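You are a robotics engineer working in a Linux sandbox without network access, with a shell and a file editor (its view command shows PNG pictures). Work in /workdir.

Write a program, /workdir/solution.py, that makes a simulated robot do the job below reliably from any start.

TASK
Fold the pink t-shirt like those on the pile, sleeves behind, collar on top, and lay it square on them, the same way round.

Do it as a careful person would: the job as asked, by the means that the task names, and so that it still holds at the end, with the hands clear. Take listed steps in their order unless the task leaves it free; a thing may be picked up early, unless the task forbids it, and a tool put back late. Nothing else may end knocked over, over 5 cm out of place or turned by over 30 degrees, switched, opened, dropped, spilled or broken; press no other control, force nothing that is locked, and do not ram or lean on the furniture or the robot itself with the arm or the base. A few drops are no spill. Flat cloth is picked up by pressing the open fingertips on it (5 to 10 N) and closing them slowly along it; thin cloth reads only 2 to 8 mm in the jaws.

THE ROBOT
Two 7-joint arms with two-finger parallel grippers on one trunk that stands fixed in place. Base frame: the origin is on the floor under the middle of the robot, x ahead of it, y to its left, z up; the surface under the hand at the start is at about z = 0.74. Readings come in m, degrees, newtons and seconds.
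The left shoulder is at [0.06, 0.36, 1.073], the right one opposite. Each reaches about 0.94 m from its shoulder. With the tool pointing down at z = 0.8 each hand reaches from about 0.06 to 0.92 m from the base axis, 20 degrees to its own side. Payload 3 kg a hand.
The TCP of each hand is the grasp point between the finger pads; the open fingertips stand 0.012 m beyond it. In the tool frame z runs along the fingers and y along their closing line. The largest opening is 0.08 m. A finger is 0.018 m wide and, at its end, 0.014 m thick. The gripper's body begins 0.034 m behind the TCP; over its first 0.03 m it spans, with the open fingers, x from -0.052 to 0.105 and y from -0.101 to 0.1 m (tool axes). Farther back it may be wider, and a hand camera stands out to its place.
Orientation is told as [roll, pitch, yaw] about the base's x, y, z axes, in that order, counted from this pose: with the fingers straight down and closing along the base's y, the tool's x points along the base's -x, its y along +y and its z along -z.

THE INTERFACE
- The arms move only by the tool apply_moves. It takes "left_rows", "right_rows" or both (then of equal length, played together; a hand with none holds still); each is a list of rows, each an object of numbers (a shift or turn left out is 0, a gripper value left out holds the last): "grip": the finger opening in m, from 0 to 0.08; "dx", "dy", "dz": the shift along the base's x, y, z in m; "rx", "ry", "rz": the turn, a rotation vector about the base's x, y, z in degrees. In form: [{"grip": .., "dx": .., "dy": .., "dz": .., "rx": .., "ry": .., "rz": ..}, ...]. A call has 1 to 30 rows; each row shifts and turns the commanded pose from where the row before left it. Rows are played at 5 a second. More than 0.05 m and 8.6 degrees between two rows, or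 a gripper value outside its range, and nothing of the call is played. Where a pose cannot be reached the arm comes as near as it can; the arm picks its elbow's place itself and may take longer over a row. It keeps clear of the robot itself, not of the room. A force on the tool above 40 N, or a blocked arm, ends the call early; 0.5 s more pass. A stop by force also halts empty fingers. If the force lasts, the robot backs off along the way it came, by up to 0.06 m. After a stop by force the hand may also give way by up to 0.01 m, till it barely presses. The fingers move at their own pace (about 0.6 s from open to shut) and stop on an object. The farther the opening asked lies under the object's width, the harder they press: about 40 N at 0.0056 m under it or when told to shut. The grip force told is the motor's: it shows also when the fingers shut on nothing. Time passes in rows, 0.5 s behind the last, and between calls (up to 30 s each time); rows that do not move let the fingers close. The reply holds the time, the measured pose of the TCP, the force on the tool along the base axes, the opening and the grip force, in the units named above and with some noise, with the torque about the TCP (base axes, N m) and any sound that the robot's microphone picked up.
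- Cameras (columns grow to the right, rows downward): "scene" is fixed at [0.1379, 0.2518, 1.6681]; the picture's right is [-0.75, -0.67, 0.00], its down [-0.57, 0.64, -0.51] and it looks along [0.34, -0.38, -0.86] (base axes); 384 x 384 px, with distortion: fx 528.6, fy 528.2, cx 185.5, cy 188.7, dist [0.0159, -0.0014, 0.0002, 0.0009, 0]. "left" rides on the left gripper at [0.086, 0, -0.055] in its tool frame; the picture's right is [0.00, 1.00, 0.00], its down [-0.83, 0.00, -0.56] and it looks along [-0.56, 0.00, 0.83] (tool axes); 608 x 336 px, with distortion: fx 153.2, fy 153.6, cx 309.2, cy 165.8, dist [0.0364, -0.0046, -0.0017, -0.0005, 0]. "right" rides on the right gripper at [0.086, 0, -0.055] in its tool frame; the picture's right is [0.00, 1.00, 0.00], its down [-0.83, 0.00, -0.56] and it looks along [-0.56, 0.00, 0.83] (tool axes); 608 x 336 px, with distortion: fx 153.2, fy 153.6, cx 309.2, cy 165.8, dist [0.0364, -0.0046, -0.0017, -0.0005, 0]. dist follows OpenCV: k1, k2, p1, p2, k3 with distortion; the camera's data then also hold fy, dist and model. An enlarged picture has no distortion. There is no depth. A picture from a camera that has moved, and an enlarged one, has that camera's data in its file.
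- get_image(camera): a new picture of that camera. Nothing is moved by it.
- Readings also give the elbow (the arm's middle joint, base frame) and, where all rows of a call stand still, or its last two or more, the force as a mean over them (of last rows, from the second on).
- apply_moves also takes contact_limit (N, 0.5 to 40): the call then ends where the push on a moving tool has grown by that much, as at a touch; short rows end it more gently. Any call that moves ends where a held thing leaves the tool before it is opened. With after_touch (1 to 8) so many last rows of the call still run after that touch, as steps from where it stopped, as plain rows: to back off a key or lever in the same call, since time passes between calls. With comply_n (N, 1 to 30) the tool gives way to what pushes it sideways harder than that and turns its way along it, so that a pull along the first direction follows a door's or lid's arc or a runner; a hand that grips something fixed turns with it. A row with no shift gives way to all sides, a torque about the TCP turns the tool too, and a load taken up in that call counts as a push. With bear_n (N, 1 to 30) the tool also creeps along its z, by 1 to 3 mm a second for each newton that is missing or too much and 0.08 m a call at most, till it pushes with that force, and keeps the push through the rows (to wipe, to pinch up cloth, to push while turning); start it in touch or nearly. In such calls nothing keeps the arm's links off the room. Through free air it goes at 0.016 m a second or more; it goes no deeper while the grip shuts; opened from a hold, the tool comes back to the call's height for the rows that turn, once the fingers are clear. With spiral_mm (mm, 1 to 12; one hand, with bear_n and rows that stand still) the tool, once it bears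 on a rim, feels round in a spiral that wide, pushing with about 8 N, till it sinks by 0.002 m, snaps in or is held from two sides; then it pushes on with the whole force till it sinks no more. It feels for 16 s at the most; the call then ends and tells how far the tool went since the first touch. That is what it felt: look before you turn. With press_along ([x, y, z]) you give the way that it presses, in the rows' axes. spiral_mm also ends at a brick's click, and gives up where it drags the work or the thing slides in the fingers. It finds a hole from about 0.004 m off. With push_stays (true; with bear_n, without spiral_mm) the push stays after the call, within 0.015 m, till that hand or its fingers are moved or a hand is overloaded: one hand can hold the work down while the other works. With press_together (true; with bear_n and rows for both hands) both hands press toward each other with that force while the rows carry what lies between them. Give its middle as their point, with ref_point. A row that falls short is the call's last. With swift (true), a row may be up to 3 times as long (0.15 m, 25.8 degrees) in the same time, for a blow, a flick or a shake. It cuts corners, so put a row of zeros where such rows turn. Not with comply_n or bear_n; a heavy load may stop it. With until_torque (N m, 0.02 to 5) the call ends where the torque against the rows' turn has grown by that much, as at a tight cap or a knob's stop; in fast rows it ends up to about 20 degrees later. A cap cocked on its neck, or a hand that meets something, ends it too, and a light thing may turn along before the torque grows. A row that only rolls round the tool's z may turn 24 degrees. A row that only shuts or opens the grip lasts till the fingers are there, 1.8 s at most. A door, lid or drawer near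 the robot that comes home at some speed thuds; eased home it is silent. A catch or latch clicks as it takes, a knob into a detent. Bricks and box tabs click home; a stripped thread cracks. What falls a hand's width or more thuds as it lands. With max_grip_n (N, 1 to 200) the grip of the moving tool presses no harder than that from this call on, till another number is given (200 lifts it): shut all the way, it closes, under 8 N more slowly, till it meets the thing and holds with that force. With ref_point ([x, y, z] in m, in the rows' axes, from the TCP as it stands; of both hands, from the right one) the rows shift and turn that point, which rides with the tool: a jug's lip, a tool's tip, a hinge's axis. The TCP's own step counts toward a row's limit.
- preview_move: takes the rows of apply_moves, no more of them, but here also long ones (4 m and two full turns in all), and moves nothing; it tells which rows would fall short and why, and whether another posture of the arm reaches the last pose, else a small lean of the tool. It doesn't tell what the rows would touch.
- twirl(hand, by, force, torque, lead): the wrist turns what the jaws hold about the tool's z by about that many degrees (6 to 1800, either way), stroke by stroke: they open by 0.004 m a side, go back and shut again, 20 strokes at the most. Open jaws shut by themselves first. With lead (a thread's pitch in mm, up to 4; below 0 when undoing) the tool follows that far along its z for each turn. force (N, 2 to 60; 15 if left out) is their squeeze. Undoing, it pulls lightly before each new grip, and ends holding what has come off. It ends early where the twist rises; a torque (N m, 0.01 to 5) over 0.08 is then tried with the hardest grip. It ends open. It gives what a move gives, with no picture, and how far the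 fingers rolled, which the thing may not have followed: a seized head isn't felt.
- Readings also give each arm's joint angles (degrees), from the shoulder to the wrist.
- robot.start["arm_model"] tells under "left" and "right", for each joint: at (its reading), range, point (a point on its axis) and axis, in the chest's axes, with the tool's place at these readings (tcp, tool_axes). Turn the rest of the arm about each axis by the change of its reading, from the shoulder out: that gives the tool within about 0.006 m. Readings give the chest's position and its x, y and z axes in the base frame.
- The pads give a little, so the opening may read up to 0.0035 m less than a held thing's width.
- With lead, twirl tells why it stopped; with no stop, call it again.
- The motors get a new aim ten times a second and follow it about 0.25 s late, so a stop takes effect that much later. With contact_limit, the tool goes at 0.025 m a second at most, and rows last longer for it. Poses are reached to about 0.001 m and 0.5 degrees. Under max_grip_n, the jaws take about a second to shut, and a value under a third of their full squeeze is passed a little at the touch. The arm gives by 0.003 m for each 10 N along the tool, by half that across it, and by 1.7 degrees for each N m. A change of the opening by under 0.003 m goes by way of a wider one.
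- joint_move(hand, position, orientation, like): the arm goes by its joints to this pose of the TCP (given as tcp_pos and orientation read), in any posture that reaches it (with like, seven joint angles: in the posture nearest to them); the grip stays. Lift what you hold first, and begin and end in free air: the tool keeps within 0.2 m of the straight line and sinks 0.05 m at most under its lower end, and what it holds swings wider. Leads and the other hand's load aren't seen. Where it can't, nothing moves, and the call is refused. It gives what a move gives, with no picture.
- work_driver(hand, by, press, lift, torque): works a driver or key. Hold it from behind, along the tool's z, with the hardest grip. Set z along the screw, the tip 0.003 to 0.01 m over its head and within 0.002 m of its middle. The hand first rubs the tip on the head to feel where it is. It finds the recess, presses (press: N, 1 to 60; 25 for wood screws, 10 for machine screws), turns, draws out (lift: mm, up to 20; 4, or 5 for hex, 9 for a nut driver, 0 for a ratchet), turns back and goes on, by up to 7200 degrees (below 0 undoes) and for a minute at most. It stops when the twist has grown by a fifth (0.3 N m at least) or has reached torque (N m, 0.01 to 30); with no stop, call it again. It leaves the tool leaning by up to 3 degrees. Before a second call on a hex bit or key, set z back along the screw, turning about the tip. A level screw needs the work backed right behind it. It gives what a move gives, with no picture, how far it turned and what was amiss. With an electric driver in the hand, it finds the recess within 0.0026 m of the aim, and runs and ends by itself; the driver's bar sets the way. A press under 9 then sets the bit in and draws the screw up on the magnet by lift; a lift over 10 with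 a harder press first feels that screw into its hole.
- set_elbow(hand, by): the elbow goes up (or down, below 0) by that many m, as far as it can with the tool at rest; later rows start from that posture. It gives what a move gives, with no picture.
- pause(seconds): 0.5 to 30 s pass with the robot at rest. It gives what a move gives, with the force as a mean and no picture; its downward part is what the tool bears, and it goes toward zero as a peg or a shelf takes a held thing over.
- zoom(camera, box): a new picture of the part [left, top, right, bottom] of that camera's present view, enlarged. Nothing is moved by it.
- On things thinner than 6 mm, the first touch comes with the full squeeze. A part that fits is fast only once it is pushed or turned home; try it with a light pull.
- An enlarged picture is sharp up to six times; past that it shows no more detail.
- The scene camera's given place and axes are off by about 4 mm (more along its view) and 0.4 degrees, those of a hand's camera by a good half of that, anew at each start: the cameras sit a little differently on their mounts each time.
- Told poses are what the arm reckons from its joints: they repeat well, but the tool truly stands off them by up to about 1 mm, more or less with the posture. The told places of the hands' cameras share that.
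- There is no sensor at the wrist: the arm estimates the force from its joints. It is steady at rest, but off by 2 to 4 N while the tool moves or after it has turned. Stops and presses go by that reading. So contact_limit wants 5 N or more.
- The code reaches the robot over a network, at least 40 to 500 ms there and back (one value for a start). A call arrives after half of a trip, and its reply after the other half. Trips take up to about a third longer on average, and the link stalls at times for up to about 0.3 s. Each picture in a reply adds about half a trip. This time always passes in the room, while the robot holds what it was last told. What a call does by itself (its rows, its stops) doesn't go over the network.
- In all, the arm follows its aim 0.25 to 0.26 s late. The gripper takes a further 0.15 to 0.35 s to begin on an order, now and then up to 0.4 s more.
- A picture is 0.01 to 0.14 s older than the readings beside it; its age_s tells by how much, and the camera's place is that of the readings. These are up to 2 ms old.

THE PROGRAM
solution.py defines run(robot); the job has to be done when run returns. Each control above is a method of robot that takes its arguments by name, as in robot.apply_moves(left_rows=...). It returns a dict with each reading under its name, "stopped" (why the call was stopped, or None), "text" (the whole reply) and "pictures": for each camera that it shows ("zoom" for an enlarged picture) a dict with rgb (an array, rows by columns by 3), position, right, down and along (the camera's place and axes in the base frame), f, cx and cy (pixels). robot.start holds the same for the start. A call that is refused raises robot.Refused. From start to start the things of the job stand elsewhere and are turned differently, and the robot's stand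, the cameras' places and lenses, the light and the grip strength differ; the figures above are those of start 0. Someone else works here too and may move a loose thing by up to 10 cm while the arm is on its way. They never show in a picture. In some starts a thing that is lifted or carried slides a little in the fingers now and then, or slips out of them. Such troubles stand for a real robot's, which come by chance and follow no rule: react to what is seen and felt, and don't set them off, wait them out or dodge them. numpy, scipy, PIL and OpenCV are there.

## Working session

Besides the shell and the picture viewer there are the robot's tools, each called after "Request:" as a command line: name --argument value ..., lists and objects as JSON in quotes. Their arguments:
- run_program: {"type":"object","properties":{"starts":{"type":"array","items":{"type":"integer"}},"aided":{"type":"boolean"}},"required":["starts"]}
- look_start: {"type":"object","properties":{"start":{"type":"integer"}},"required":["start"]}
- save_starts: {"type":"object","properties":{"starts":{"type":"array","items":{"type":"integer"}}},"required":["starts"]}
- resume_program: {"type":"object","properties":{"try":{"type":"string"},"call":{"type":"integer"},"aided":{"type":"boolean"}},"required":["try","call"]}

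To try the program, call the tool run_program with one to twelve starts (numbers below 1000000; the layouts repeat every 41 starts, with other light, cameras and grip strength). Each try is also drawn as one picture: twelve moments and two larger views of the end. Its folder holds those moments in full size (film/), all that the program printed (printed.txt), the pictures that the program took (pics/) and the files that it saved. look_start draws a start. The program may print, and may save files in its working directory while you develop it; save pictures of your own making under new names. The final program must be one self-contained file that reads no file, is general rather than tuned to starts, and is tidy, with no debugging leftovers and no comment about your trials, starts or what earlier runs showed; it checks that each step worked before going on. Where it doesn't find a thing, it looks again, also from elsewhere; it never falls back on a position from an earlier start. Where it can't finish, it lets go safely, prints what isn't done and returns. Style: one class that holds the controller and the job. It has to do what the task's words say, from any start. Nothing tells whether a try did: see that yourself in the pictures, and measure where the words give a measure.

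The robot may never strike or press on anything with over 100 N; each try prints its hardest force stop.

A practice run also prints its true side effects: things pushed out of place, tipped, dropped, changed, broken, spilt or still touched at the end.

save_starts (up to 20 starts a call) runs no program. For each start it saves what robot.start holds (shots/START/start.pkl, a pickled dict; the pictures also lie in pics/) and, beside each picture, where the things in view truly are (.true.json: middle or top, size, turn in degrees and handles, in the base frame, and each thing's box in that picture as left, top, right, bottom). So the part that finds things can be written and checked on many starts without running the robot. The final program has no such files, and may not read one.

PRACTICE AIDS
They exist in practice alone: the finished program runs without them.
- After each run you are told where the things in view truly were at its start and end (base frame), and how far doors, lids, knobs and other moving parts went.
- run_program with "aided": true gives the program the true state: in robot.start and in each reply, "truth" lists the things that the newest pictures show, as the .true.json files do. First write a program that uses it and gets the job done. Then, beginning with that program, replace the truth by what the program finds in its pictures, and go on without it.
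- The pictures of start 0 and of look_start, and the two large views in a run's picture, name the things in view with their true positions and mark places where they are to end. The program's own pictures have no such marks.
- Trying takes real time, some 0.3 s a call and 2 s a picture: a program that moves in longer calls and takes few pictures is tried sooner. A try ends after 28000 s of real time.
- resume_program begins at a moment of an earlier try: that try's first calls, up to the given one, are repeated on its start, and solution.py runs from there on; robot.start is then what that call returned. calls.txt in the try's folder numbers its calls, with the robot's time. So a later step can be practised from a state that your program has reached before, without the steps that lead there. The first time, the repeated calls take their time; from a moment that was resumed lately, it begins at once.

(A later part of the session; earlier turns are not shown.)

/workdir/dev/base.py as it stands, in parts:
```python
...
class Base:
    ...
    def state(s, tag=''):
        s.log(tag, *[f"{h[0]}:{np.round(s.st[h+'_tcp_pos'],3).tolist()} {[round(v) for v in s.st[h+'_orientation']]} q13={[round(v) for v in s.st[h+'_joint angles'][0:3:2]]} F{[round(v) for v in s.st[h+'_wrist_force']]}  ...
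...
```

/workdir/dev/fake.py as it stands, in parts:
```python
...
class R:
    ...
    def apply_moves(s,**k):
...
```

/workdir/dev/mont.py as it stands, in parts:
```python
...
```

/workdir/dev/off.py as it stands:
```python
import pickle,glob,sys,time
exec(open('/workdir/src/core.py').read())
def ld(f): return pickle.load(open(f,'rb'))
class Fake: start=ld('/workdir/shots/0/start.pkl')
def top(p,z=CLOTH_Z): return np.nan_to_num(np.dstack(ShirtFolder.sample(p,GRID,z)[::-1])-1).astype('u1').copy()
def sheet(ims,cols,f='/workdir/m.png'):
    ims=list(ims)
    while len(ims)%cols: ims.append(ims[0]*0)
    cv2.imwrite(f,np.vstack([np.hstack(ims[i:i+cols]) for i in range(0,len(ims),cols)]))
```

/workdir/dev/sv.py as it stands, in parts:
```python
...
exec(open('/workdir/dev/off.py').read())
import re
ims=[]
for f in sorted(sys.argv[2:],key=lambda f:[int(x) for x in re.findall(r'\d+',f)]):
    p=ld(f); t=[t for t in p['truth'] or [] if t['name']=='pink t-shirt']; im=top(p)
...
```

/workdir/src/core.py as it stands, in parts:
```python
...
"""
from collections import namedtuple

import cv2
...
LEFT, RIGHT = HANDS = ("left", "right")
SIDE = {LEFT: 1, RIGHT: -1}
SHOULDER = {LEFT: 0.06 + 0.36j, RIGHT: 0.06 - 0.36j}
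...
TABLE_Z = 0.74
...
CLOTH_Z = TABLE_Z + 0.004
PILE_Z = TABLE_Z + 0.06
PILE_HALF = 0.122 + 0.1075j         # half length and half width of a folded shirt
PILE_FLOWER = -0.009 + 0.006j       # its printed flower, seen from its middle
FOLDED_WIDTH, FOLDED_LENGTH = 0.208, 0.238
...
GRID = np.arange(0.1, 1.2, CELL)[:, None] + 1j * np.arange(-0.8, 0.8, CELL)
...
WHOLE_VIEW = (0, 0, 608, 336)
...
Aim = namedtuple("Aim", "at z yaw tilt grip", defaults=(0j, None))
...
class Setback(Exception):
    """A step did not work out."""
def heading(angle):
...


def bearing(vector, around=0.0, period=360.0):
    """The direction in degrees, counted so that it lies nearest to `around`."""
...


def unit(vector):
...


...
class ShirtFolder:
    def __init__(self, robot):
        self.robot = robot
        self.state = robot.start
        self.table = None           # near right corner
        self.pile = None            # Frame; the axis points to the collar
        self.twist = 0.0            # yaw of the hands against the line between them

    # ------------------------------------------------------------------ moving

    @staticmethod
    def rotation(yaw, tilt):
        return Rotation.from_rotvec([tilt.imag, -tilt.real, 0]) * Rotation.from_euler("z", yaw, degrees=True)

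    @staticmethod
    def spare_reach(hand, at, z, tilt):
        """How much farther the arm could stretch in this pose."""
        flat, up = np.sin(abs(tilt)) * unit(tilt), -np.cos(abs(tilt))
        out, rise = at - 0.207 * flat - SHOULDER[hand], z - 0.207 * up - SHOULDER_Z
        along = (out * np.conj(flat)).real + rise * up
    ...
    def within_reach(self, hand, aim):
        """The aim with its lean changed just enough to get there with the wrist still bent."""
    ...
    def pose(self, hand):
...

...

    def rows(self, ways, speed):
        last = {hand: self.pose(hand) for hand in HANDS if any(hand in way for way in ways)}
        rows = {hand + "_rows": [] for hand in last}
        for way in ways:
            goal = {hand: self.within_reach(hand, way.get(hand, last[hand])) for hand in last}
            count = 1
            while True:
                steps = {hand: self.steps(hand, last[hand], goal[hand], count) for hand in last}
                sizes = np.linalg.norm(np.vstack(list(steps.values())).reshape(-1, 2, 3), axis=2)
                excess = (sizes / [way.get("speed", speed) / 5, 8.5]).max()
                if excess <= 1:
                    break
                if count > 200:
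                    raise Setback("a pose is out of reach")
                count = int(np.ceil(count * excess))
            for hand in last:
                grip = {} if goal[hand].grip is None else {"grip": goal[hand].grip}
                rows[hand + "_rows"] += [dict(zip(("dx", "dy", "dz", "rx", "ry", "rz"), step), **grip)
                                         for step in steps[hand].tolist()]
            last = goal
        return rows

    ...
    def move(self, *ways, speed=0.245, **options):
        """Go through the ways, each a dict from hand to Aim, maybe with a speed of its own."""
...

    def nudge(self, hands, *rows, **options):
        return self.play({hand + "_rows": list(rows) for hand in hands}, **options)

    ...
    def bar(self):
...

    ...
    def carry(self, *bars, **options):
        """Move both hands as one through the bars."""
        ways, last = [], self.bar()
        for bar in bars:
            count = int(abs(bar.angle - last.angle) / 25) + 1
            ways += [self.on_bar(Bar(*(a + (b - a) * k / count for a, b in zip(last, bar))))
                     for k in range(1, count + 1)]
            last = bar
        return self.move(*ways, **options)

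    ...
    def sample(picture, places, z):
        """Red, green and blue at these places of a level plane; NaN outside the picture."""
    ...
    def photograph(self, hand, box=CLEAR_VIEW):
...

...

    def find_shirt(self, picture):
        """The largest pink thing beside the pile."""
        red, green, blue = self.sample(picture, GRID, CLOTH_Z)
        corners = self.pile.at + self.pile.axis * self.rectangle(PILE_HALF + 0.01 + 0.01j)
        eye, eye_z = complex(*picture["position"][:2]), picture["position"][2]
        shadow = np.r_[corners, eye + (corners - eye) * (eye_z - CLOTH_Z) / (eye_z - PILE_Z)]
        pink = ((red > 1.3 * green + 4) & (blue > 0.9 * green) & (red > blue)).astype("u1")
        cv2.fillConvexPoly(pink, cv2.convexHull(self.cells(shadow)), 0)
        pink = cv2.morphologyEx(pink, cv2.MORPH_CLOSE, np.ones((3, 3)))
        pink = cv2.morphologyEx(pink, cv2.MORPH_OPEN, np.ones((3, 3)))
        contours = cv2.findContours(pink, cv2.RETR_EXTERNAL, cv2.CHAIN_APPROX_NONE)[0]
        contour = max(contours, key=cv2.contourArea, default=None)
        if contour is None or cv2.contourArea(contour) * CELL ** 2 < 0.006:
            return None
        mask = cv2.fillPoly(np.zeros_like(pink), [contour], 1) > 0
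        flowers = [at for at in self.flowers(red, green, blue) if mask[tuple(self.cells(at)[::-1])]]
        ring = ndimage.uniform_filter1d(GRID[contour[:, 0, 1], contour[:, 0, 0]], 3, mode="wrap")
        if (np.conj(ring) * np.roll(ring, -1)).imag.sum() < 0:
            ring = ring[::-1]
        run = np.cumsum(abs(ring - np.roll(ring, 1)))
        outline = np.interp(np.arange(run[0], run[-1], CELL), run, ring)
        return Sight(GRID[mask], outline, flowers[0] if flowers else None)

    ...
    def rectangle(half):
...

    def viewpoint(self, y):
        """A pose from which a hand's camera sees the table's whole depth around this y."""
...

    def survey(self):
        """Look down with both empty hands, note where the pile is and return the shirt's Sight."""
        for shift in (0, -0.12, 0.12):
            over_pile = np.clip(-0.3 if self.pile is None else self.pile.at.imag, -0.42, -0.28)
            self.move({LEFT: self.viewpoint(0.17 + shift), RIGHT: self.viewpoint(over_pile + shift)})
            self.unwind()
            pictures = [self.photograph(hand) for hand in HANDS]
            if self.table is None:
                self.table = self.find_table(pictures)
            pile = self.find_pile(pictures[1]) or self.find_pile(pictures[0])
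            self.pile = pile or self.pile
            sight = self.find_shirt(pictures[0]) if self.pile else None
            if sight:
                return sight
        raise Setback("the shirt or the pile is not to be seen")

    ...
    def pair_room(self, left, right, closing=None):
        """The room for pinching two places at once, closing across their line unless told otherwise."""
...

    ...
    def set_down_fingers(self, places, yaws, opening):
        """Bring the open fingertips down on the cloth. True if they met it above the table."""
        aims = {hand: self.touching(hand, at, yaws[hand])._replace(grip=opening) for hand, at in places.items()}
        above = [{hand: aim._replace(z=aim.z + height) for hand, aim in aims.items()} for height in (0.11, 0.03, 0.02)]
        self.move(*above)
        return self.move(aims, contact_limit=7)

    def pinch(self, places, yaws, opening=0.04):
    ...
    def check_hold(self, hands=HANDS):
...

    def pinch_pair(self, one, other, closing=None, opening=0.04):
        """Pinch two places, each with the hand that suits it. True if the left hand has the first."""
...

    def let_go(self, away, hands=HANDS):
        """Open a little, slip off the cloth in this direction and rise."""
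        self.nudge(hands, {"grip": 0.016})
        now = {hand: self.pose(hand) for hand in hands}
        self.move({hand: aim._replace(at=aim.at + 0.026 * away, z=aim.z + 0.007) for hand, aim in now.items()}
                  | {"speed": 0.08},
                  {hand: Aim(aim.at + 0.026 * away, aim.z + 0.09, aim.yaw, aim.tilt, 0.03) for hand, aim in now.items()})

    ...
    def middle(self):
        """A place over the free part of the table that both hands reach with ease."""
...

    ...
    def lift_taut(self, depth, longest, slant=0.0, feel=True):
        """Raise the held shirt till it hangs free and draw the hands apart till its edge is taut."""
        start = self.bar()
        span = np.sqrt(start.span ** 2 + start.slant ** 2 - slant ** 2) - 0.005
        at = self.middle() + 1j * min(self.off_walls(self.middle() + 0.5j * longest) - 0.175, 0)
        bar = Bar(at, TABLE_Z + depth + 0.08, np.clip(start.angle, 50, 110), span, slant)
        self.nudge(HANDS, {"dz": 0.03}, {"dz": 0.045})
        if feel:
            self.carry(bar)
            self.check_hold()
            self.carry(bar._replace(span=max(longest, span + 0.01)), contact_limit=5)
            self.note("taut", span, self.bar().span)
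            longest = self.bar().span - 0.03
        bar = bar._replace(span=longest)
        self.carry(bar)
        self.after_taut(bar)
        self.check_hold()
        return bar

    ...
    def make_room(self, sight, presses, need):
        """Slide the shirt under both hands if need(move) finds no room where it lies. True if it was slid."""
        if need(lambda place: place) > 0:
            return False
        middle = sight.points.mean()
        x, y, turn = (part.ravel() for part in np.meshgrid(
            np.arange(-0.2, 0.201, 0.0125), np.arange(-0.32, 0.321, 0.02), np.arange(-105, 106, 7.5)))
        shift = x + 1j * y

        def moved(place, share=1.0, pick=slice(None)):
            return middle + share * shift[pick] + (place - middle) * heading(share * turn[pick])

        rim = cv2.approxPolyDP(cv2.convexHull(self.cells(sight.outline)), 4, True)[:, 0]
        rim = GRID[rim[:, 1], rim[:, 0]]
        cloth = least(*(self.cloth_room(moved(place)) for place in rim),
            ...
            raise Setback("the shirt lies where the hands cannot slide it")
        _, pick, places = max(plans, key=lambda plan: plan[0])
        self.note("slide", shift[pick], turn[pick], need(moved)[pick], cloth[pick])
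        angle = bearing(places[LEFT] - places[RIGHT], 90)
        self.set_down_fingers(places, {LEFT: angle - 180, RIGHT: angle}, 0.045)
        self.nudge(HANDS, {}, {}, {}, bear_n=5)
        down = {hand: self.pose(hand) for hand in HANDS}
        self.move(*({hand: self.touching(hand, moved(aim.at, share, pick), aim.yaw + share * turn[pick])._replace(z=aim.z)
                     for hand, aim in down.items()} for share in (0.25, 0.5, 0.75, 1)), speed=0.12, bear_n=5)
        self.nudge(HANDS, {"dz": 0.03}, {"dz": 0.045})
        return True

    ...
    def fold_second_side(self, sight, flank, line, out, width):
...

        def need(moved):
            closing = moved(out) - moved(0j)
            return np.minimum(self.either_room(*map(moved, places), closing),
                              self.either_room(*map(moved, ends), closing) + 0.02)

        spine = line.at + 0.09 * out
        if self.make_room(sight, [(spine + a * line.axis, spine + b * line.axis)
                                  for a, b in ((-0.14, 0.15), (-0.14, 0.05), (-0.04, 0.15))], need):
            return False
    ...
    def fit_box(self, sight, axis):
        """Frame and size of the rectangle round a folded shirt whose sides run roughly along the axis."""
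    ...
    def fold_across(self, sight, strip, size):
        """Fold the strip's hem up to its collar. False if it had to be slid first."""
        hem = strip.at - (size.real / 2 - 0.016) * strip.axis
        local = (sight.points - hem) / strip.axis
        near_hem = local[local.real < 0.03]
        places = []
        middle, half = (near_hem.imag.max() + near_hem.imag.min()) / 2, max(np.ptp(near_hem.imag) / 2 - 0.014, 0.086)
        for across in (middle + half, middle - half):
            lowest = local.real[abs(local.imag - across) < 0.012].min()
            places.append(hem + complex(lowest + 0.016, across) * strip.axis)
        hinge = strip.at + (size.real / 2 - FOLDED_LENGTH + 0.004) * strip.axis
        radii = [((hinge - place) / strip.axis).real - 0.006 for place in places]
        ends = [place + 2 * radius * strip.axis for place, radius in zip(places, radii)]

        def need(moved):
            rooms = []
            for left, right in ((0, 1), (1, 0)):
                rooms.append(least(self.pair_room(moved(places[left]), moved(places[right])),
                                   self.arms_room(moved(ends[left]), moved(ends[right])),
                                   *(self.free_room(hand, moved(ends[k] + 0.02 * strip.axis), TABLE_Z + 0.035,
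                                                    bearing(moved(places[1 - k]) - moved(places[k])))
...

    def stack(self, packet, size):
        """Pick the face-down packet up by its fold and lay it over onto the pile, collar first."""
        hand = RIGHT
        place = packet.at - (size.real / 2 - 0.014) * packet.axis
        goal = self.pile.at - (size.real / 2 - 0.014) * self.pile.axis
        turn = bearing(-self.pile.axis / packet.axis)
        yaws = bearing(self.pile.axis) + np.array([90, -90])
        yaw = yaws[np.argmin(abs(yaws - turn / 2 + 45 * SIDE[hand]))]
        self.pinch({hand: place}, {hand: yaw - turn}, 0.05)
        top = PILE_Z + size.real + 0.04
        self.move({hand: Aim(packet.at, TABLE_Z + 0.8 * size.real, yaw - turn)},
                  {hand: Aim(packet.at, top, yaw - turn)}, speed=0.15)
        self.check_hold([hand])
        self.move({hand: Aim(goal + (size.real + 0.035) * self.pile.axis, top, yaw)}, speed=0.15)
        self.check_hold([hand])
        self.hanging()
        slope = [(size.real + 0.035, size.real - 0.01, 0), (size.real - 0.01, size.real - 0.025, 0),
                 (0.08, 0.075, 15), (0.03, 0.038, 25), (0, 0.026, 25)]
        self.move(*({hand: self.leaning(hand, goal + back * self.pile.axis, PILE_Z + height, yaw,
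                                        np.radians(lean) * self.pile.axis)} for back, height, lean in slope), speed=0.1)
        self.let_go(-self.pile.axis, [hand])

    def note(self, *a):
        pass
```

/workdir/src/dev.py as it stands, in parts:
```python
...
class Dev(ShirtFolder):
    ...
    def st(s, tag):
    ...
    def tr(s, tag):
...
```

View /workdir/m.png

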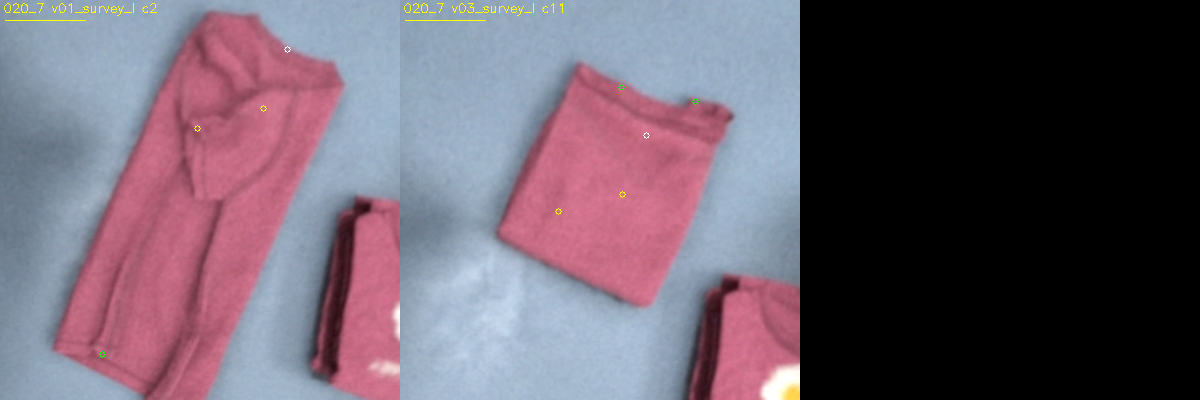

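View /workdir/runs/020_start7/film.png

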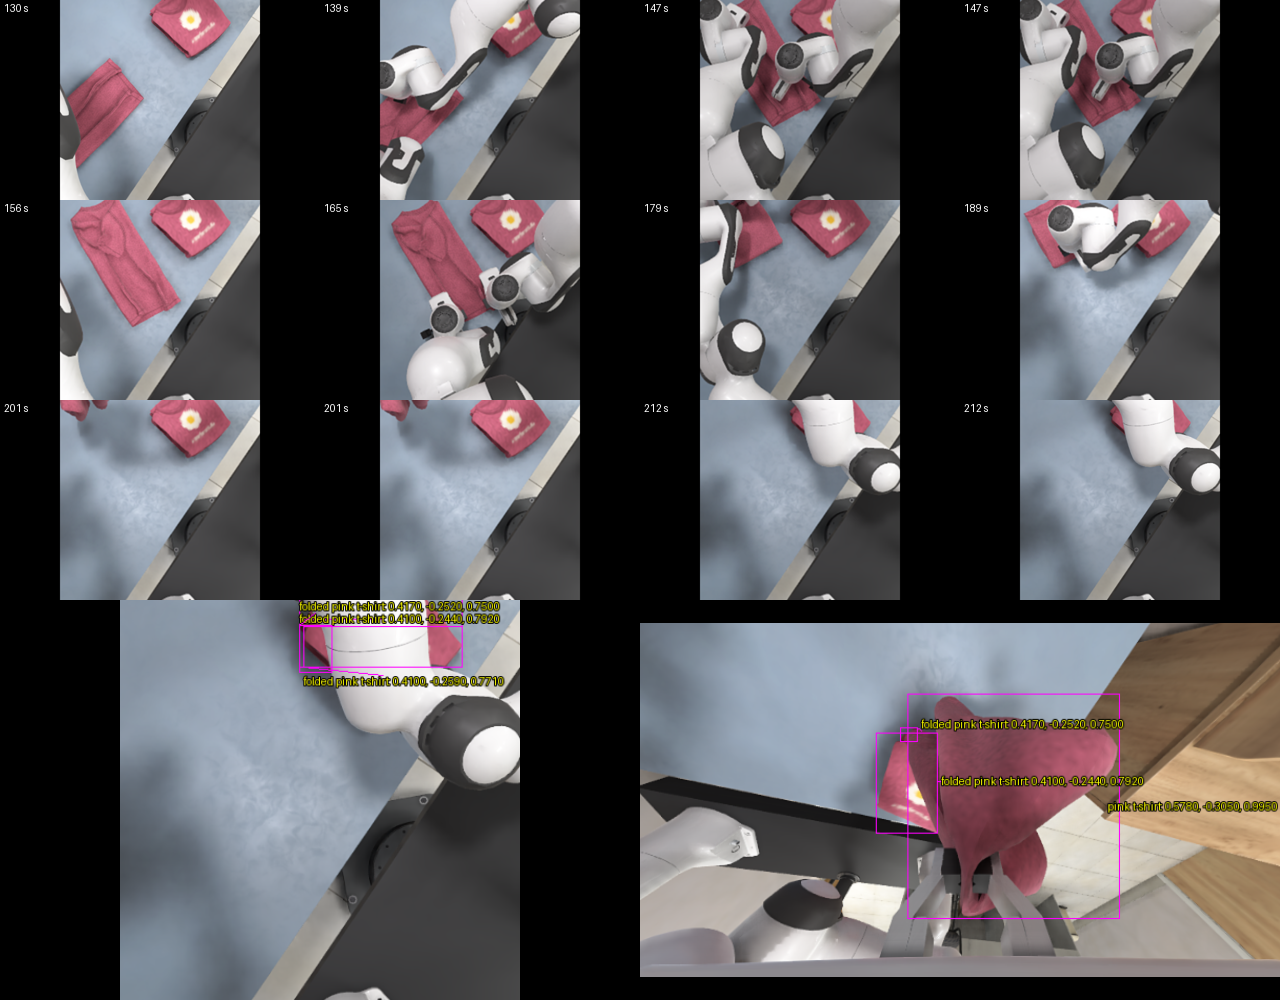

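```bash
cd /workdir && ls runs/020_start7/ runs/020_start7/pics | tail -22; sed -n 62,82p runs/020_start7/calls.txt; python3 dev/mont.py 2 0.8 runs/020_start7/v05*.png runs/019_start7/v09*.png
```

```text
v02_survey_r.pkl
v02_survey_r.png
v03_survey_l.pkl
v03_survey_l.png
v04_survey_r.pkl
v04_survey_r.png
v05_hanging_l.pkl
v05_hanging_l.png

runs/020_start7/pics:
085_zoom.json
085_zoom.png
088_zoom.json
088_zoom.png
089_zoom.json
089_zoom.png
099_zoom.json
099_zoom.png
100_zoom.json
100_zoom.png
108_zoom.json
108_zoom.png
62 155.6 s apply_moves
63 155.9 s zoom
64 156.4 s zoom
65 161.2 s apply_moves
66 163.1 s apply_moves
67 165.3 s apply_moves
68 172.8 s apply_moves
69 178.7 s apply_moves
70 180.3 s apply_moves
71 184.2 s apply_moves
72 184.5 s zoom
73 185.1 s zoom
74 189.0 s apply_moves
75 190.8 s apply_moves
76 197.3 s apply_moves
77 200.9 s apply_moves
78 206.1 s apply_moves
79 206.4 s zoom
80 212.1 s apply_moves
(266, 972, 3)
```

View /workdir/m.png

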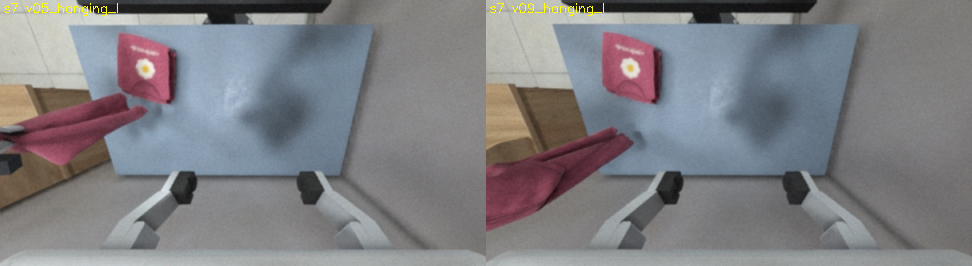

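```bash
cd /workdir && python3 - <<'EOF'
s=open('src/core.py').read()
s=s.replace('''        self.twist = 0.0            # yaw''','''        self.up = 1 + 0j            # the way from the hem to the collar, once the shirt is spread
        self.twist = 0.0            # yaw''')
s=s.replace('def find_shirt(self, picture):','def find_shirt(self, picture, z=CLOTH_Z):').replace('''        red, green, blue = self.sample(picture, GRID, CLOTH_Z)
        corners''','''        red, green, blue = self.sample(picture, GRID, z)
        corners''').replace('(eye_z - CLOTH_Z) / (eye_z - PILE_Z)','(eye_z - z) / (eye_z - PILE_Z)')
s=s.replace('def survey(self):','def survey(self, z=CLOTH_Z):').replace('self.find_shirt(pictures[0]) if','self.find_shirt(pictures[0], z) if')
s=s.replace('PILE_Z = TABLE_Z + 0.06\n','PACKET_Z = TABLE_Z + 0.013\nPILE_Z = TABLE_Z + 0.06\n')
s=s.replace('np.arange(-105, 106, 7.5)','np.arange(-150, 151, 7.5)')
s=s.replace('''        self.nudge(HANDS, {"dz": 0.03}, {"dz": 0.045})
        return True
''','''        self.nudge(HANDS, {"dz": 0.03}, {"dz": 0.045})
        self.up *= heading(turn[pick])
        return True
''')
s=s.replace('for share in (0.25, 0.5, 0.75, 1)), speed=0.12','for share in np.linspace(0, 1, 3 + int(abs(turn[pick]) / 15))[1:]), speed=0.12')
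s=s.replace('''        hinge = strip.at + (size.real / 2 - FOLDED_LENGTH + 0.004) * strip.axis
        radii = [((hinge - place) / strip.axis).real - 0.006 for place in places]
''','''        radii = [((strip.at - place) / strip.axis).real - 0.024 for place in places]
''')
old=s[s.index('    def stack(self'):s.index('    def note(self')]
new='''    def stack(self, sight, packet, size):
        """Turn the face-down packet over onto the pile, held by its fold. False if it had to be slid first."""
        length, half = size.real - 0.014, max(size.imag / 2 - 0.016, 0.087)
        left, right = (packet.at + complex(size.real / 2 - length, -side * half) * packet.axis for side in (1, -1))
        inner = self.rectangle(size / 2 - 0.035 - 0.035j) * packet.axis + packet.at
        if self.make_room(sight, [inner[::2], inner[1::2]], lambda moved: self.pair_room(moved(left), moved(right))):
            return False
        self.pinch_pair(left, right, opening=0.05)
        start, top = self.bar(), PILE_Z + size.real + 0.04
        self.carry(*(start._replace(at=start.at + length * (1 - np.cos(angle)) * packet.axis,
                                    z=start.z + length * np.sin(angle)) for angle in np.radians([20, 40, 60])),
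                   start._replace(at=start.at + 0.7 * length * packet.axis, z=top), speed=0.15)
        self.check_hold()
        axis = self.pile.axis
        end = start._replace(at=self.pile.at + (size.real / 2 - length) * axis, angle=bearing(1j * axis, 90))
        self.carry(end._replace(at=end.at + (length + 0.045) * axis, z=top), speed=0.15)
        self.check_hold()
        self.hanging()
        slope = [(length + 0.045, length - 0.005, 0), (length, length - 0.02, 0),
                 (0.08, 0.075, 15), (0.03, 0.04, 25), (0, 0.03, 25)]
        self.carry(*(end._replace(at=end.at + back * axis, z=PILE_Z + height, tilt=np.radians(lean) * axis)
                     for back, height, lean in slope), speed=0.1)
        self.hanging()
        self.let_go(-axis, 0.03)
        return True

'''
s=s.replace(old,new)
old=s[s.index('    def let_go(self'):s.index('    @staticmethod\n    def grasp_place')]
new='''    def let_go(self, away, opening=0.016):
        """Open a little, slip off the cloth in this direction and rise."""
        self.nudge(HANDS, {"grip": opening})
        off = {hand: self.pose(hand) for hand in HANDS}
        off = {hand: aim._replace(at=aim.at + 0.026 * away, z=aim.z + 0.007) for hand, aim in off.items()}
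        self.move(dict(off, speed=0.08), {hand: aim._replace(z=aim.z + 0.083, grip=0.035) for hand, aim in off.items()})

'''
s=s.replace(old,new)
open('src/core.py','w').write(s)
EOF
cat > src/j3.py <<'EOF'
class J(Dev):
    def hanging(s):
        s.st('hanging'); s.photograph(LEFT, WHOLE_VIEW); s.photograph(RIGHT, WHOLE_VIEW); s.tr(' ')
    def job(s):
        s.table = 0.23-0.562j; s.up = heading(-24)
        for k in range(3):
            sight = s.survey()
            strip, size = s.fit_box(sight, s.up); s.note('strip', strip.at, float(bearing(strip.axis)), size)
            if s.fold_across(sight, strip, size): break
        for k in range(3):
            sight = s.survey(PACKET_Z)
            packet, size = s.fit_box(sight, s.up); s.note('packet', packet.at, float(bearing(packet.axis)), size)
            if s.stack(sight, packet, size): break
        s.move({LEFT: s.viewpoint(.17), RIGHT: s.viewpoint(-0.28)}); s.photograph(RIGHT); s.tr('end')
def run(robot): J(robot).job()
EOF
cat src/core.py src/dev.py src/j3.py > solution.py && python3 dev/fake.py runs/016_start7/v09_survey_r.pkl runs/020_start7/v01_survey_l.pkl runs/020_start7/v03_survey_l.pkl | head -8
```

```text
[3 t=2 w=0] survey v01 area 0.097 table (0.23-0.562j) pile (0.406-0.249j) -16.0
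[3 t=2 w=0] strip (0.528+0.007j) -23.929 (0.492+0.208j)
[6 t=8 w=0] pinch l:[0.3654,0.1712,0.7533] [0,0,-118] q[2,0,0,49] F[0,0,0] o=0.003 r:[0.2826,0.0169,0.7533] [0,0,62] q[15,5,0,58] F[0,0,0] o=0.003
[12 t=19 w=0] survey v03 area 0.051 table (0.23-0.562j) pile (0.406-0.249j) -16.0
[12 t=19 w=0] packet (0.665-0.053j) -24.345 (0.264+0.215j)
[12 t=19 w=1] slide (-0.2+0.26j) -75.0 -0.029 0.073
[20 t=36 w=1] survey v05 area 0.094 table (0.23-0.562j) pile (0.406-0.249j) -16.0
[20 t=36 w=1] packet (0.524+0.004j) -43.629 (0.478+0.325j)Traceback (most recent call last):
  File "/workdir/dev/fake.py", line 25, in <module>
    try: g['run'](r)
         ~~~~~~~~^^^
  File "/workdir/solution.py", line 813, in run
    def run(robot): J(robot).job()
                    ~~~~~~~~~~~~^^
  File "/workdir/solution.py", line 811, in job
    if s.stack(sight, packet, size): break
       ~~~~~~~^^^^^^^^^^^^^^^^^^^^^
  File "/workdir/solution.py", line 740, in stack
    if self.make_room(sight, [inner[::2], inner[1::2]], lambda moved: self.pair_room(moved(left), moved(right))):
       ~~~~~~~~~~~~~~^^^^^^^^^^^^^^^^^^^^^^^^^^^^^^^^^^^^^^^^^^^^^^^^^^^^^^^^^^^^^^^^^^^^^^^^^^^^^^^^^^^^^^^^^^^
  File "/workdir/solution.py", line 642, in make_room
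    raise Setback("the shirt lies where the hands cannot slide it")
Setback: the shirt lies where the hands cannot slide it
```

```bash
cd /workdir && python3 - <<'EOF'
s=open('src/core.py').read()
s=s.replace('''        if self.make_room(sight, [inner[::2], inner[1::2]], lambda moved: self.pair_room(moved(left), moved(right))):
''','''
        def need(moved):
            astray = abs(bearing(moved(left) - moved(right), 90) - 90)
            return np.where(astray < 55, self.pair_room(moved(left), moved(right)),
                            -0.001 * astray - 0.2 * abs(moved(packet.at) - self.middle()))

        if self.make_room(sight, [inner[::2], inner[1::2]], need):
''')
open('src/core.py','w').write(s)
EOF
cat src/core.py src/dev.py src/j3.py > solution.py && python3 dev/fake.py runs/016_start7/v09_survey_r.pkl runs/020_start7/v01_survey_l.pkl runs/020_start7/v03_survey_l.pkl 2>&1 | grep slide
```

```text
[12 t=19 w=1] slide (-0.137+0.24j) -97.5 -0.068 0.07
[20 t=36 w=2] slide (-0.012-0.02j) -7.5 0.03 0.031
[28 t=51 w=3] slide (-0.05+0.02j) -7.5 0.022 0.062
```

Request:
resume_program --try "019_start7" --call 61 --aided true

```text
start 7: the program crashed; ended at 173 s after 7 calls; force stops 0; side effects: class tee is still touched; picture: runs/021_start7/film.png
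truly, at the start (base frame, m): pink t-shirt middle [0.408, 0.096, 0.765], its own corners (two of the hem, then the upper outer ends) [[0.324, 0.077, 0.742], [0.413, 0.063, 0.754], [0.364, 0.188, 0.741], [0.408, 0.021, 0.741]], the middle of its top edge [0.453, 0.196, 0.743], 19% lying open; folded pink t-shirt middle [0.41, -0.244, 0.792], turned -104.0 degrees; folded pink t-shirt middle [0.41, -0.259, 0.771], turned -103.0 degrees; folded pink t-shirt middle [0.417, -0.252, 0.75], turned -105.0 degrees
truly, at the end (base frame, m): pink t-shirt middle [0.611, -0.024, 0.758], its own corners (two of the hem, then the upper outer ends) [[0.657, -0.117, 0.836], [0.708, -0.022, 0.814], [0.645, -0.064, 0.749], [0.619, 0.017, 0.751]], the middle of its top edge [0.719, -0.094, 0.742], 27% lying open; folded pink t-shirt middle [0.41, -0.244, 0.792], turned -104.0 degrees; folded pink t-shirt middle [0.417, -0.252, 0.75], turned -105.0 degrees; folded pink t-shirt middle [0.41, -0.259, 0.771], turned -103.0 degrees
Traceback (most recent call last):
  File "solution.py", line 819, in run
    def run(robot): J(robot).job()
                    ~~~~~~~~~~~~^^
  File "solution.py", line 813, in job
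    if s.fold_across(sight, strip, size): break
       ~~~~~~~~~~~~~^^^^^^^^^^^^^^^^^^^^
  File "solution.py", line 730, in fold_across
    self.turn_over(hinges, radii, -strip.axis, dict.fromkeys(HANDS, 0), 0.02)
    ~~~~~~~~~~~~~~^^^^^^^^^^^^^^^^^^^^^^^^^^^^^^^^^^^^^^^^^^^^^^^^^^^^^^^^^^^
  File "solution.py", line 580, in turn_over
    self.move(*ways, speed=0.16)
    ~~~~~~~~~^^^^^^^^^^^^^^^^^^^
  File "solution.py", line 167, in move
    return self.play(self.rows(ways, speed), **options)
           ~~~~~~~~~^^^^^^^^^^^^^^^^^^^^^^^^^^^^^^^^^^^
  File "solution.py", line 162, in play
    raise Setback(stopped or "a pose was out of reach")
<run_path>.Setback: a pose was out of reach
```

```bash
cd /workdir && R=runs/021_start7; grep -v "STOP stopped in row 1" $R/log.txt | cut -c1-220 ; python3 dev/big.py 3 0.4 0.001 $R/v*survey_l.pkl $(ls $R/v*job_r.pkl | sed 's/$/@0.82/')
```

```text
[3 t=156 w=3] survey v01 area 0.097 table (0.23-0.562j) pile (0.406-0.248j) -16.0
[3 t=156 w=3]   OC [[0.287,0.07,0.756],[0.35,0.125,0.755],[0.657,-0.076,0.749],[0.632,0.007,0.753]] N [0.731, -0.106, 0.742] top 0.777 open 0.54
[3 t=156 w=3] strip (0.529+0.007j) -23.909 (0.491+0.208j)
[6 t=165 w=36] pinch l:[0.3664,0.1709,0.7564] [0,0,-118] q[27,1,-15,1] F[0,1,6] o=0.0034 r:[0.284,0.018,0.7565] [0,0,62] q[46,9,-21,11] F[0,0,6] o=0.0034
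[6 t=165 w=36]   OC [[0.27,0.048,0.759],[0.339,0.135,0.762],[0.644,-0.064,0.749],[0.617,0.019,0.753]] N [0.718, -0.094, 0.742] top 0.777 open 0.52
[7 t=173 w=97] STOP  ['left hand out of reach, approached as far as the arm can: row 19 (row 19: the arm would meet the other arm; short by 0.012 m and 1.0 degrees)']ls: cannot access 'runs/021_start7/v*job_r.pkl': No such file or directory
```

View /workdir/m.png

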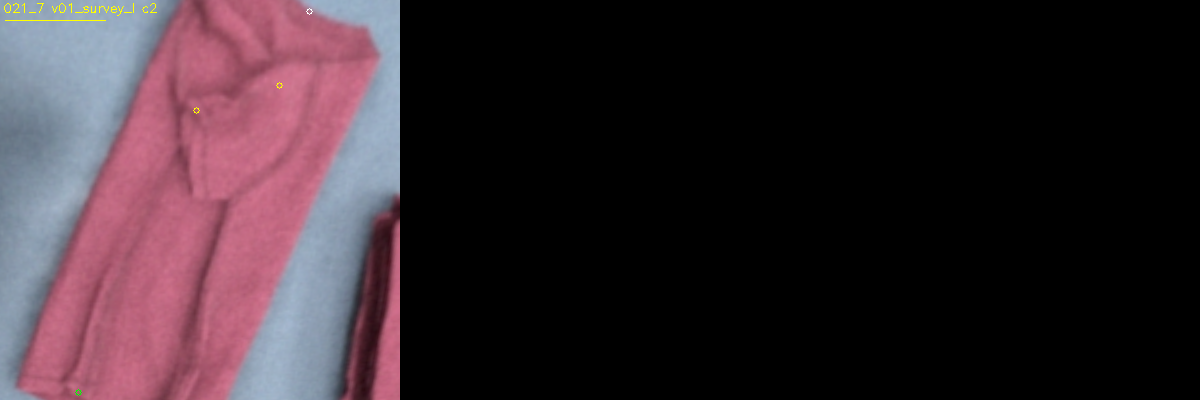

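```bash
cd /workdir && python3 - <<'EOF'
s=open('src/core.py').read()
old=s[s.index('    def rows(self'):s.index('    def nudge(self')]
new='''    def apart(self, way, gap):
        """The aims within reach, and splayed just enough to keep this gap between the wrists."""
        if len(way) == 1:
            return {hand: self.within_reach(hand, aim) for hand, aim in way.items()}
        inward = unit(way[RIGHT].at - way[LEFT].at)
        for splay in np.radians(np.arange(0, 17)):
            aims = {hand: self.within_reach(hand, aim._replace(tilt=aim.tilt + SIDE[hand] * splay * inward))
                    for hand, aim in way.items()}
            left, right = (aims[hand].at - 0.207 * np.sin(abs(aims[hand].tilt)) * unit(aims[hand].tilt)
                           - np.linspace(0, 0.1, 6) * unit(aims[hand].at - SHOULDER[hand]) for hand in HANDS)
            if abs(left[:, None] - right).min() > gap:
                break
        return aims

    def rows(self, start, goal, speed):
        """The rows from the start's aims to the goal's, each a dict from hand to row."""
        count = 1
        while True:
            steps = {hand: self.steps(hand, start[hand], goal[hand], count) for hand in goal}
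            sizes = np.linalg.norm(np.vstack(list(steps.values())).reshape(-1, 2, 3), axis=2)
            excess = (sizes / [speed / 5, 8.5]).max()
            if excess <= 1:
                break
            if count > 200:
                raise Setback("a pose is out of reach")
            count = int(np.ceil(count * excess))
        grips = {hand: {} if aim.grip is None else {"grip": aim.grip} for hand, aim in goal.items()}
        return [{hand: dict(zip(("dx", "dy", "dz", "rx", "ry", "rz"), steps[hand][k].tolist()), **grips[hand])
                 for hand in goal} for k in range(count)]

    def play(self, rows, **options):
        """Run the rows. Returns the index of the one that fell short, if any did."""
        for first in range(0, len(rows), 30):
            self.state = self.robot.apply_moves(
                **{hand + "_rows": [row[hand] for row in rows[first:first + 30]] for hand in rows[0]}, **options)
            stopped = self.state["stopped"]
            if stopped and "contact_limit" in options and "force" in stopped:
                break
            if stopped:
                raise Setback(stopped)
            short = re.search(r"out of reach\\D*(\\d+)", self.state["text"])
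            if short:
                return first + int(short[1]) - 1
        return None

    def move(self, *ways, speed=0.245, **options):
        """Go through the ways, each a dict from hand to Aim. Where an arm falls short, go on with less lean."""
        hands = [hand for hand in HANDS if any(hand in way for way in ways)]
        for lean, gap in ((1, 0.178), (0.5, 0.2), (0, 0.22)):
            last, rows, ends = {hand: self.pose(hand) for hand in hands}, [], []
            for way in ways:
                goal = self.apart(last | {hand: aim._replace(tilt=lean * aim.tilt) for hand, aim in way.items()}, gap)
                rows += self.rows(last, goal, speed)
                ends.append(len(rows))
                last = goal
            short = self.play(rows, **options)
            if short is None:
                return
            ways = ways[np.searchsorted(ends, short, "right"):]
        raise Setback("a pose was out of reach")

'''
s=s.replace(old,new)
s=s.replace('''        return self.play({hand + "_rows": list(rows) for hand in hands}, **options)''','''        self.play([dict.fromkeys(hands, row) for row in rows], **options)''')
s=s.replace('''        return self.move(*ways, **options)''','''        self.move(*ways, **options)''')
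s=s.replace('''        return self.move(aims, contact_limit=7)''','''        self.move(aims, contact_limit=7)
        return bool(self.state["stopped"])''')
s=s.replace('''        self.move(dict(off, speed=0.08), {hand: aim._replace(z=aim.z + 0.083, grip=0.035) for hand, aim in off.items()})''','''        self.move(off, {hand: aim._replace(z=aim.z + 0.083, grip=0.035) for hand, aim in off.items()}, speed=0.11)''')
s=s.replace('from collections import namedtuple\n','import re\nfrom collections import namedtuple\n')
open('src/core.py','w').write(s)
EOF
cat src/core.py src/dev.py src/j3.py > solution.py && python3 dev/fake.py runs/016_start7/v09_survey_r.pkl runs/020_start7/v01_survey_l.pkl runs/020_start7/v03_survey_l.pkl 2>&1 | tail -12
```

```text
[3 t=2 w=0] survey v01 area 0.097 table (0.23-0.562j) pile (0.406-0.249j) -16.0
[3 t=2 w=0] strip (0.528+0.007j) -23.929 (0.492+0.208j)
[6 t=8 w=0] pinch l:[0.3654,0.1712,0.7533] [0,-1,-118] q[2,0,0,49] F[0,0,0] o=0.003 r:[0.2826,0.0169,0.7533] [0,-1,62] q[15,5,0,58] F[0,0,0] o=0.003
[12 t=20 w=0] survey v03 area 0.051 table (0.23-0.562j) pile (0.406-0.249j) -16.0
[12 t=20 w=0] packet (0.665-0.053j) -24.345 (0.264+0.215j)
[12 t=20 w=1] slide (-0.137+0.24j) -97.5 -0.068 0.07
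[20 t=37 w=1] survey v05 area 0.094 table (0.23-0.562j) pile (0.406-0.249j) -16.0
[20 t=37 w=1] packet (0.523+0.004j) -140.185 (0.362+0.475j)
[20 t=37 w=2] slide (-0.012-0.02j) -7.5 0.03 0.031
[28 t=52 w=2] survey v07 area 0.051 table (0.23-0.562j) pile (0.406-0.249j) -16.0
[28 t=52 w=2] packet (0.665-0.057j) -119.808 (0.222+0.274j)
[28 t=52 w=3] slide (-0.05+0.02j) -7.5 0.022 0.062
```

Request:
resume_program --try "019_start7" --call 61 --aided true

```text
start 7: the program ran to its end; ended at 248 s after 42 calls; force stops 0; side effects: none; picture: runs/022_start7/film.png
truly, at the start (base frame, m): pink t-shirt middle [0.408, 0.096, 0.765], its own corners (two of the hem, then the upper outer ends) [[0.324, 0.077, 0.742], [0.413, 0.063, 0.754], [0.364, 0.188, 0.741], [0.408, 0.021, 0.741]], the middle of its top edge [0.453, 0.196, 0.743], 19% lying open; folded pink t-shirt middle [0.41, -0.244, 0.792], turned -104.0 degrees; folded pink t-shirt middle [0.41, -0.259, 0.771], turned -103.0 degrees; folded pink t-shirt middle [0.417, -0.252, 0.75], turned -105.0 degrees
truly, at the end (base frame, m): pink t-shirt middle [0.376, -0.247, 0.814], its own corners (two of the hem, then the upper outer ends) [[0.512, -0.165, 0.813], [0.424, -0.331, 0.815], [0.44, -0.26, 0.822], [0.382, -0.285, 0.818]], the middle of its top edge [0.506, -0.276, 0.804], 32% lying open
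```

```bash
cd /workdir && R=runs/022_start7; grep -v "STOP stopped in row 1" $R/log.txt | cut -c1-220 ; python3 dev/big.py 3 0.4 0.001 $R/v*survey_l.pkl $(ls $R/v*job_r.pkl | sed 's/$/@0.82/')
```

```text
[3 t=156 w=3] survey v01 area 0.097 table (0.23-0.562j) pile (0.406-0.248j) -16.0
[3 t=156 w=3]   OC [[0.287,0.07,0.756],[0.35,0.125,0.755],[0.657,-0.076,0.749],[0.632,0.007,0.753]] N [0.731, -0.106, 0.742] top 0.777 open 0.54
[3 t=156 w=3] strip (0.528+0.007j) -23.915 (0.492+0.208j)
[6 t=165 w=32] pinch l:[0.3662,0.1707,0.7564] [0,-1,-118] q[26,4,-8,1] F[0,1,5] o=0.0039 r:[0.2833,0.0179,0.7564] [0,-2,62] q[47,8,-23,8] F[0,1,6] o=0.0034
[6 t=165 w=32]   OC [[0.269,0.05,0.76],[0.338,0.135,0.752],[0.645,-0.064,0.749],[0.617,0.018,0.753]] N [0.719, -0.095, 0.742] top 0.777 open 0.52
[12 t=179 w=107] survey v03 area 0.048 table (0.23-0.562j) pile (0.406-0.248j) -16.0
[12 t=179 w=107]   OC [[0.716,-0.124,0.761],[0.721,-0.032,0.748],[0.646,-0.065,0.748],[0.621,0.016,0.751]] N [0.719, -0.095, 0.742] top 0.777 open 0.27
[12 t=179 w=107] packet (0.627-0.034j) -22.855 (0.243+0.211j)
[12 t=179 w=107] slide (-0.1+0.18j) -90.0 -0.072 0.079
[20 t=198 w=186] survey v05 area 0.049 table (0.23-0.562j) pile (0.406-0.248j) -14.0
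[20 t=198 w=186]   OC [[0.434,0.049,0.744],[0.528,0.048,0.747],[0.492,0.122,0.747],[0.572,0.147,0.751]] N [0.462, 0.05, 0.742] top 0.775 open 0.28
[20 t=198 w=186] packet (0.527+0.143j) -113.462 (0.247+0.209j)
[20 t=198 w=186] slide (-0.05-0.02j) -22.5 0.027 0.097
[28 t=214 w=251] survey v07 area 0.05 table (0.23-0.562j) pile (0.406-0.248j) -16.0
[28 t=214 w=251]   OC [[0.354,0.073,0.744],[0.439,0.035,0.746],[0.436,0.117,0.747],[0.52,0.109,0.751]] N [0.38, 0.061, 0.742] top 0.775 open 0.28
[28 t=214 w=251] packet (0.477+0.123j) -136.028 (0.249+0.211j)
[31 t=224 w=296] pinch l:[0.4943,0.2641,0.7607] [0,0,-46] q[-9,16,-30,14] F[0,-1,6] o=0.0061 r:[0.6192,0.1364,0.7605] [0,0,134] q[44,-4,5,49] F[1,0,5] o=0.0063
[31 t=224 w=296]   OC [[0.367,0.086,0.744],[0.455,0.044,0.746],[0.449,0.126,0.747],[0.533,0.12,0.751]] N [0.395, 0.07, 0.742] top 0.774 open 0.27
[33 t=232 w=370] hanging l:[0.5937,-0.2087,1.0893] [7,-5,-106] q[24,42,-31,77] F[0,-2,0] o=0.0056 r:[0.5443,-0.3807,1.0899] [0,0,74] q[24,-25,-6,63] F[1,-1,0] o=0.0058
[35 t=232 w=381]   OC [[0.594,-0.202,0.857],[0.535,-0.35,0.881],[0.578,-0.283,0.92],[0.554,-0.33,0.968]] N [0.584, -0.28, 0.844] top 1.096 open 0.08
[36 t=238 w=444] hanging l:[0.3235,-0.1325,0.8314] [9,-8,-107] q[21,36,-48,20] F[0,-2,2] o=0.0056 r:[0.2752,-0.3041,0.8305] [22,12,77] q[29,-16,-4,43] F[2,-2,3] o=0.0058
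[38 t=238 w=455]   OC [[0.513,-0.169,0.814],[0.421,-0.333,0.816],[0.438,-0.261,0.824],[0.38,-0.285,0.818]] N [0.506, -0.28, 0.804] top 0.84 open 0.3
[42 t=247 w=500] end OC [[0.512,-0.165,0.813],[0.424,-0.331,0.815],[0.44,-0.26,0.822],[0.382,-0.285,0.818]] N [0.506, -0.276, 0.804] top 0.835 open 0.32
```

View /workdir/m.png

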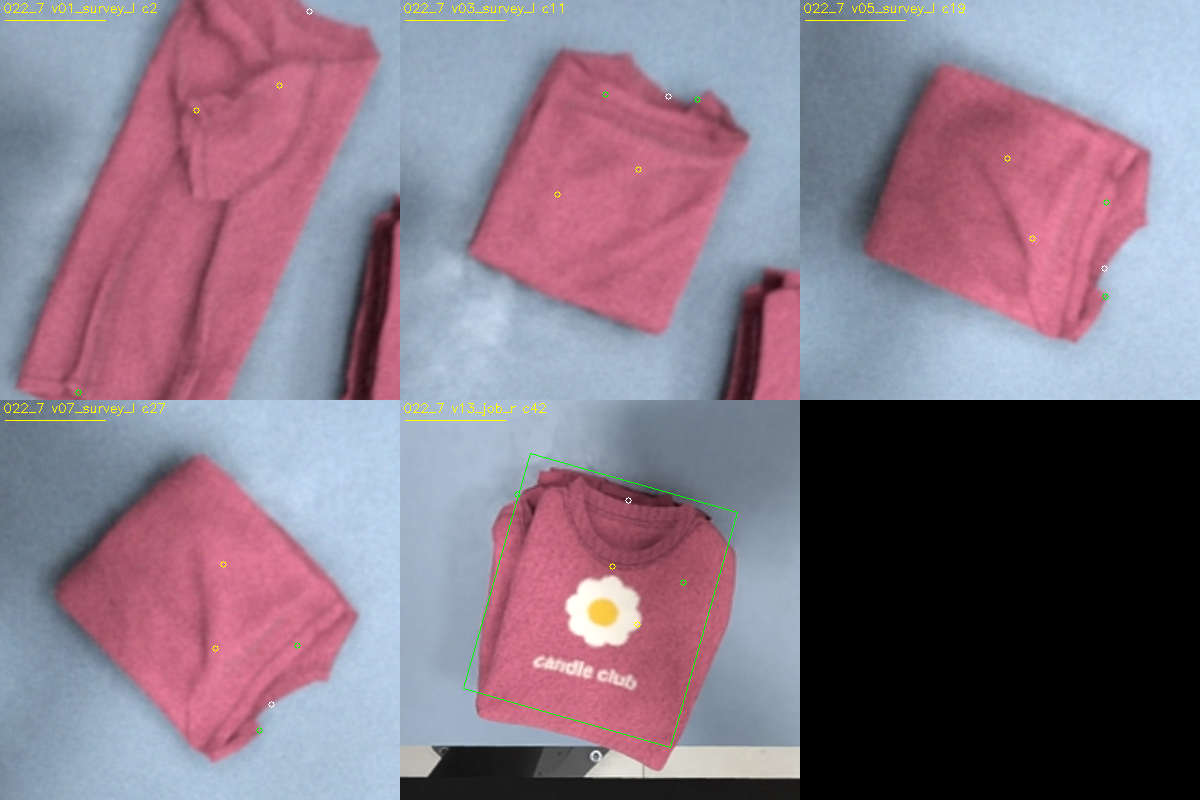

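```bash
cd /workdir && R=runs/022_start7; python3 dev/mont.py 2 1.05 $R/v*hanging*.png; sed -n 62,104p $R/calls.txt | awk '{printf "%s:%s:%s ", $1,$2,substr($4,1,1)}'
```

```text
(700, 1276, 3)
62:155.5:a 63:155.8:z 64:156.2:z 65:161.0:a 66:162.9:a 67:165.3:a 68:170.8:a 69:172.8:a 70:174.8:a 71:178.8:a 72:179.1:z 73:179.6:z 74:185.1:a 75:187.0:a 76:188.4:a 77:192.6:a 78:194.0:a 79:198.5:a 80:198.8:z 81:199.3:z 82:204.4:a 83:206.2:a 84:207.6:a 85:209.6:a 86:210.8:a 87:214.2:a 88:214.5:z 89:214.9:z 90:219.8:a 91:221.6:a 92:223.8:a 93:227.3:a 94:231.7:a 95:232.0:z 96:232.5:z 97:238.0:a 98:238.3:z 99:238.8:z 100:240.5:a 101:242.5:a 102:246.9:a 103:247.2:z 
```

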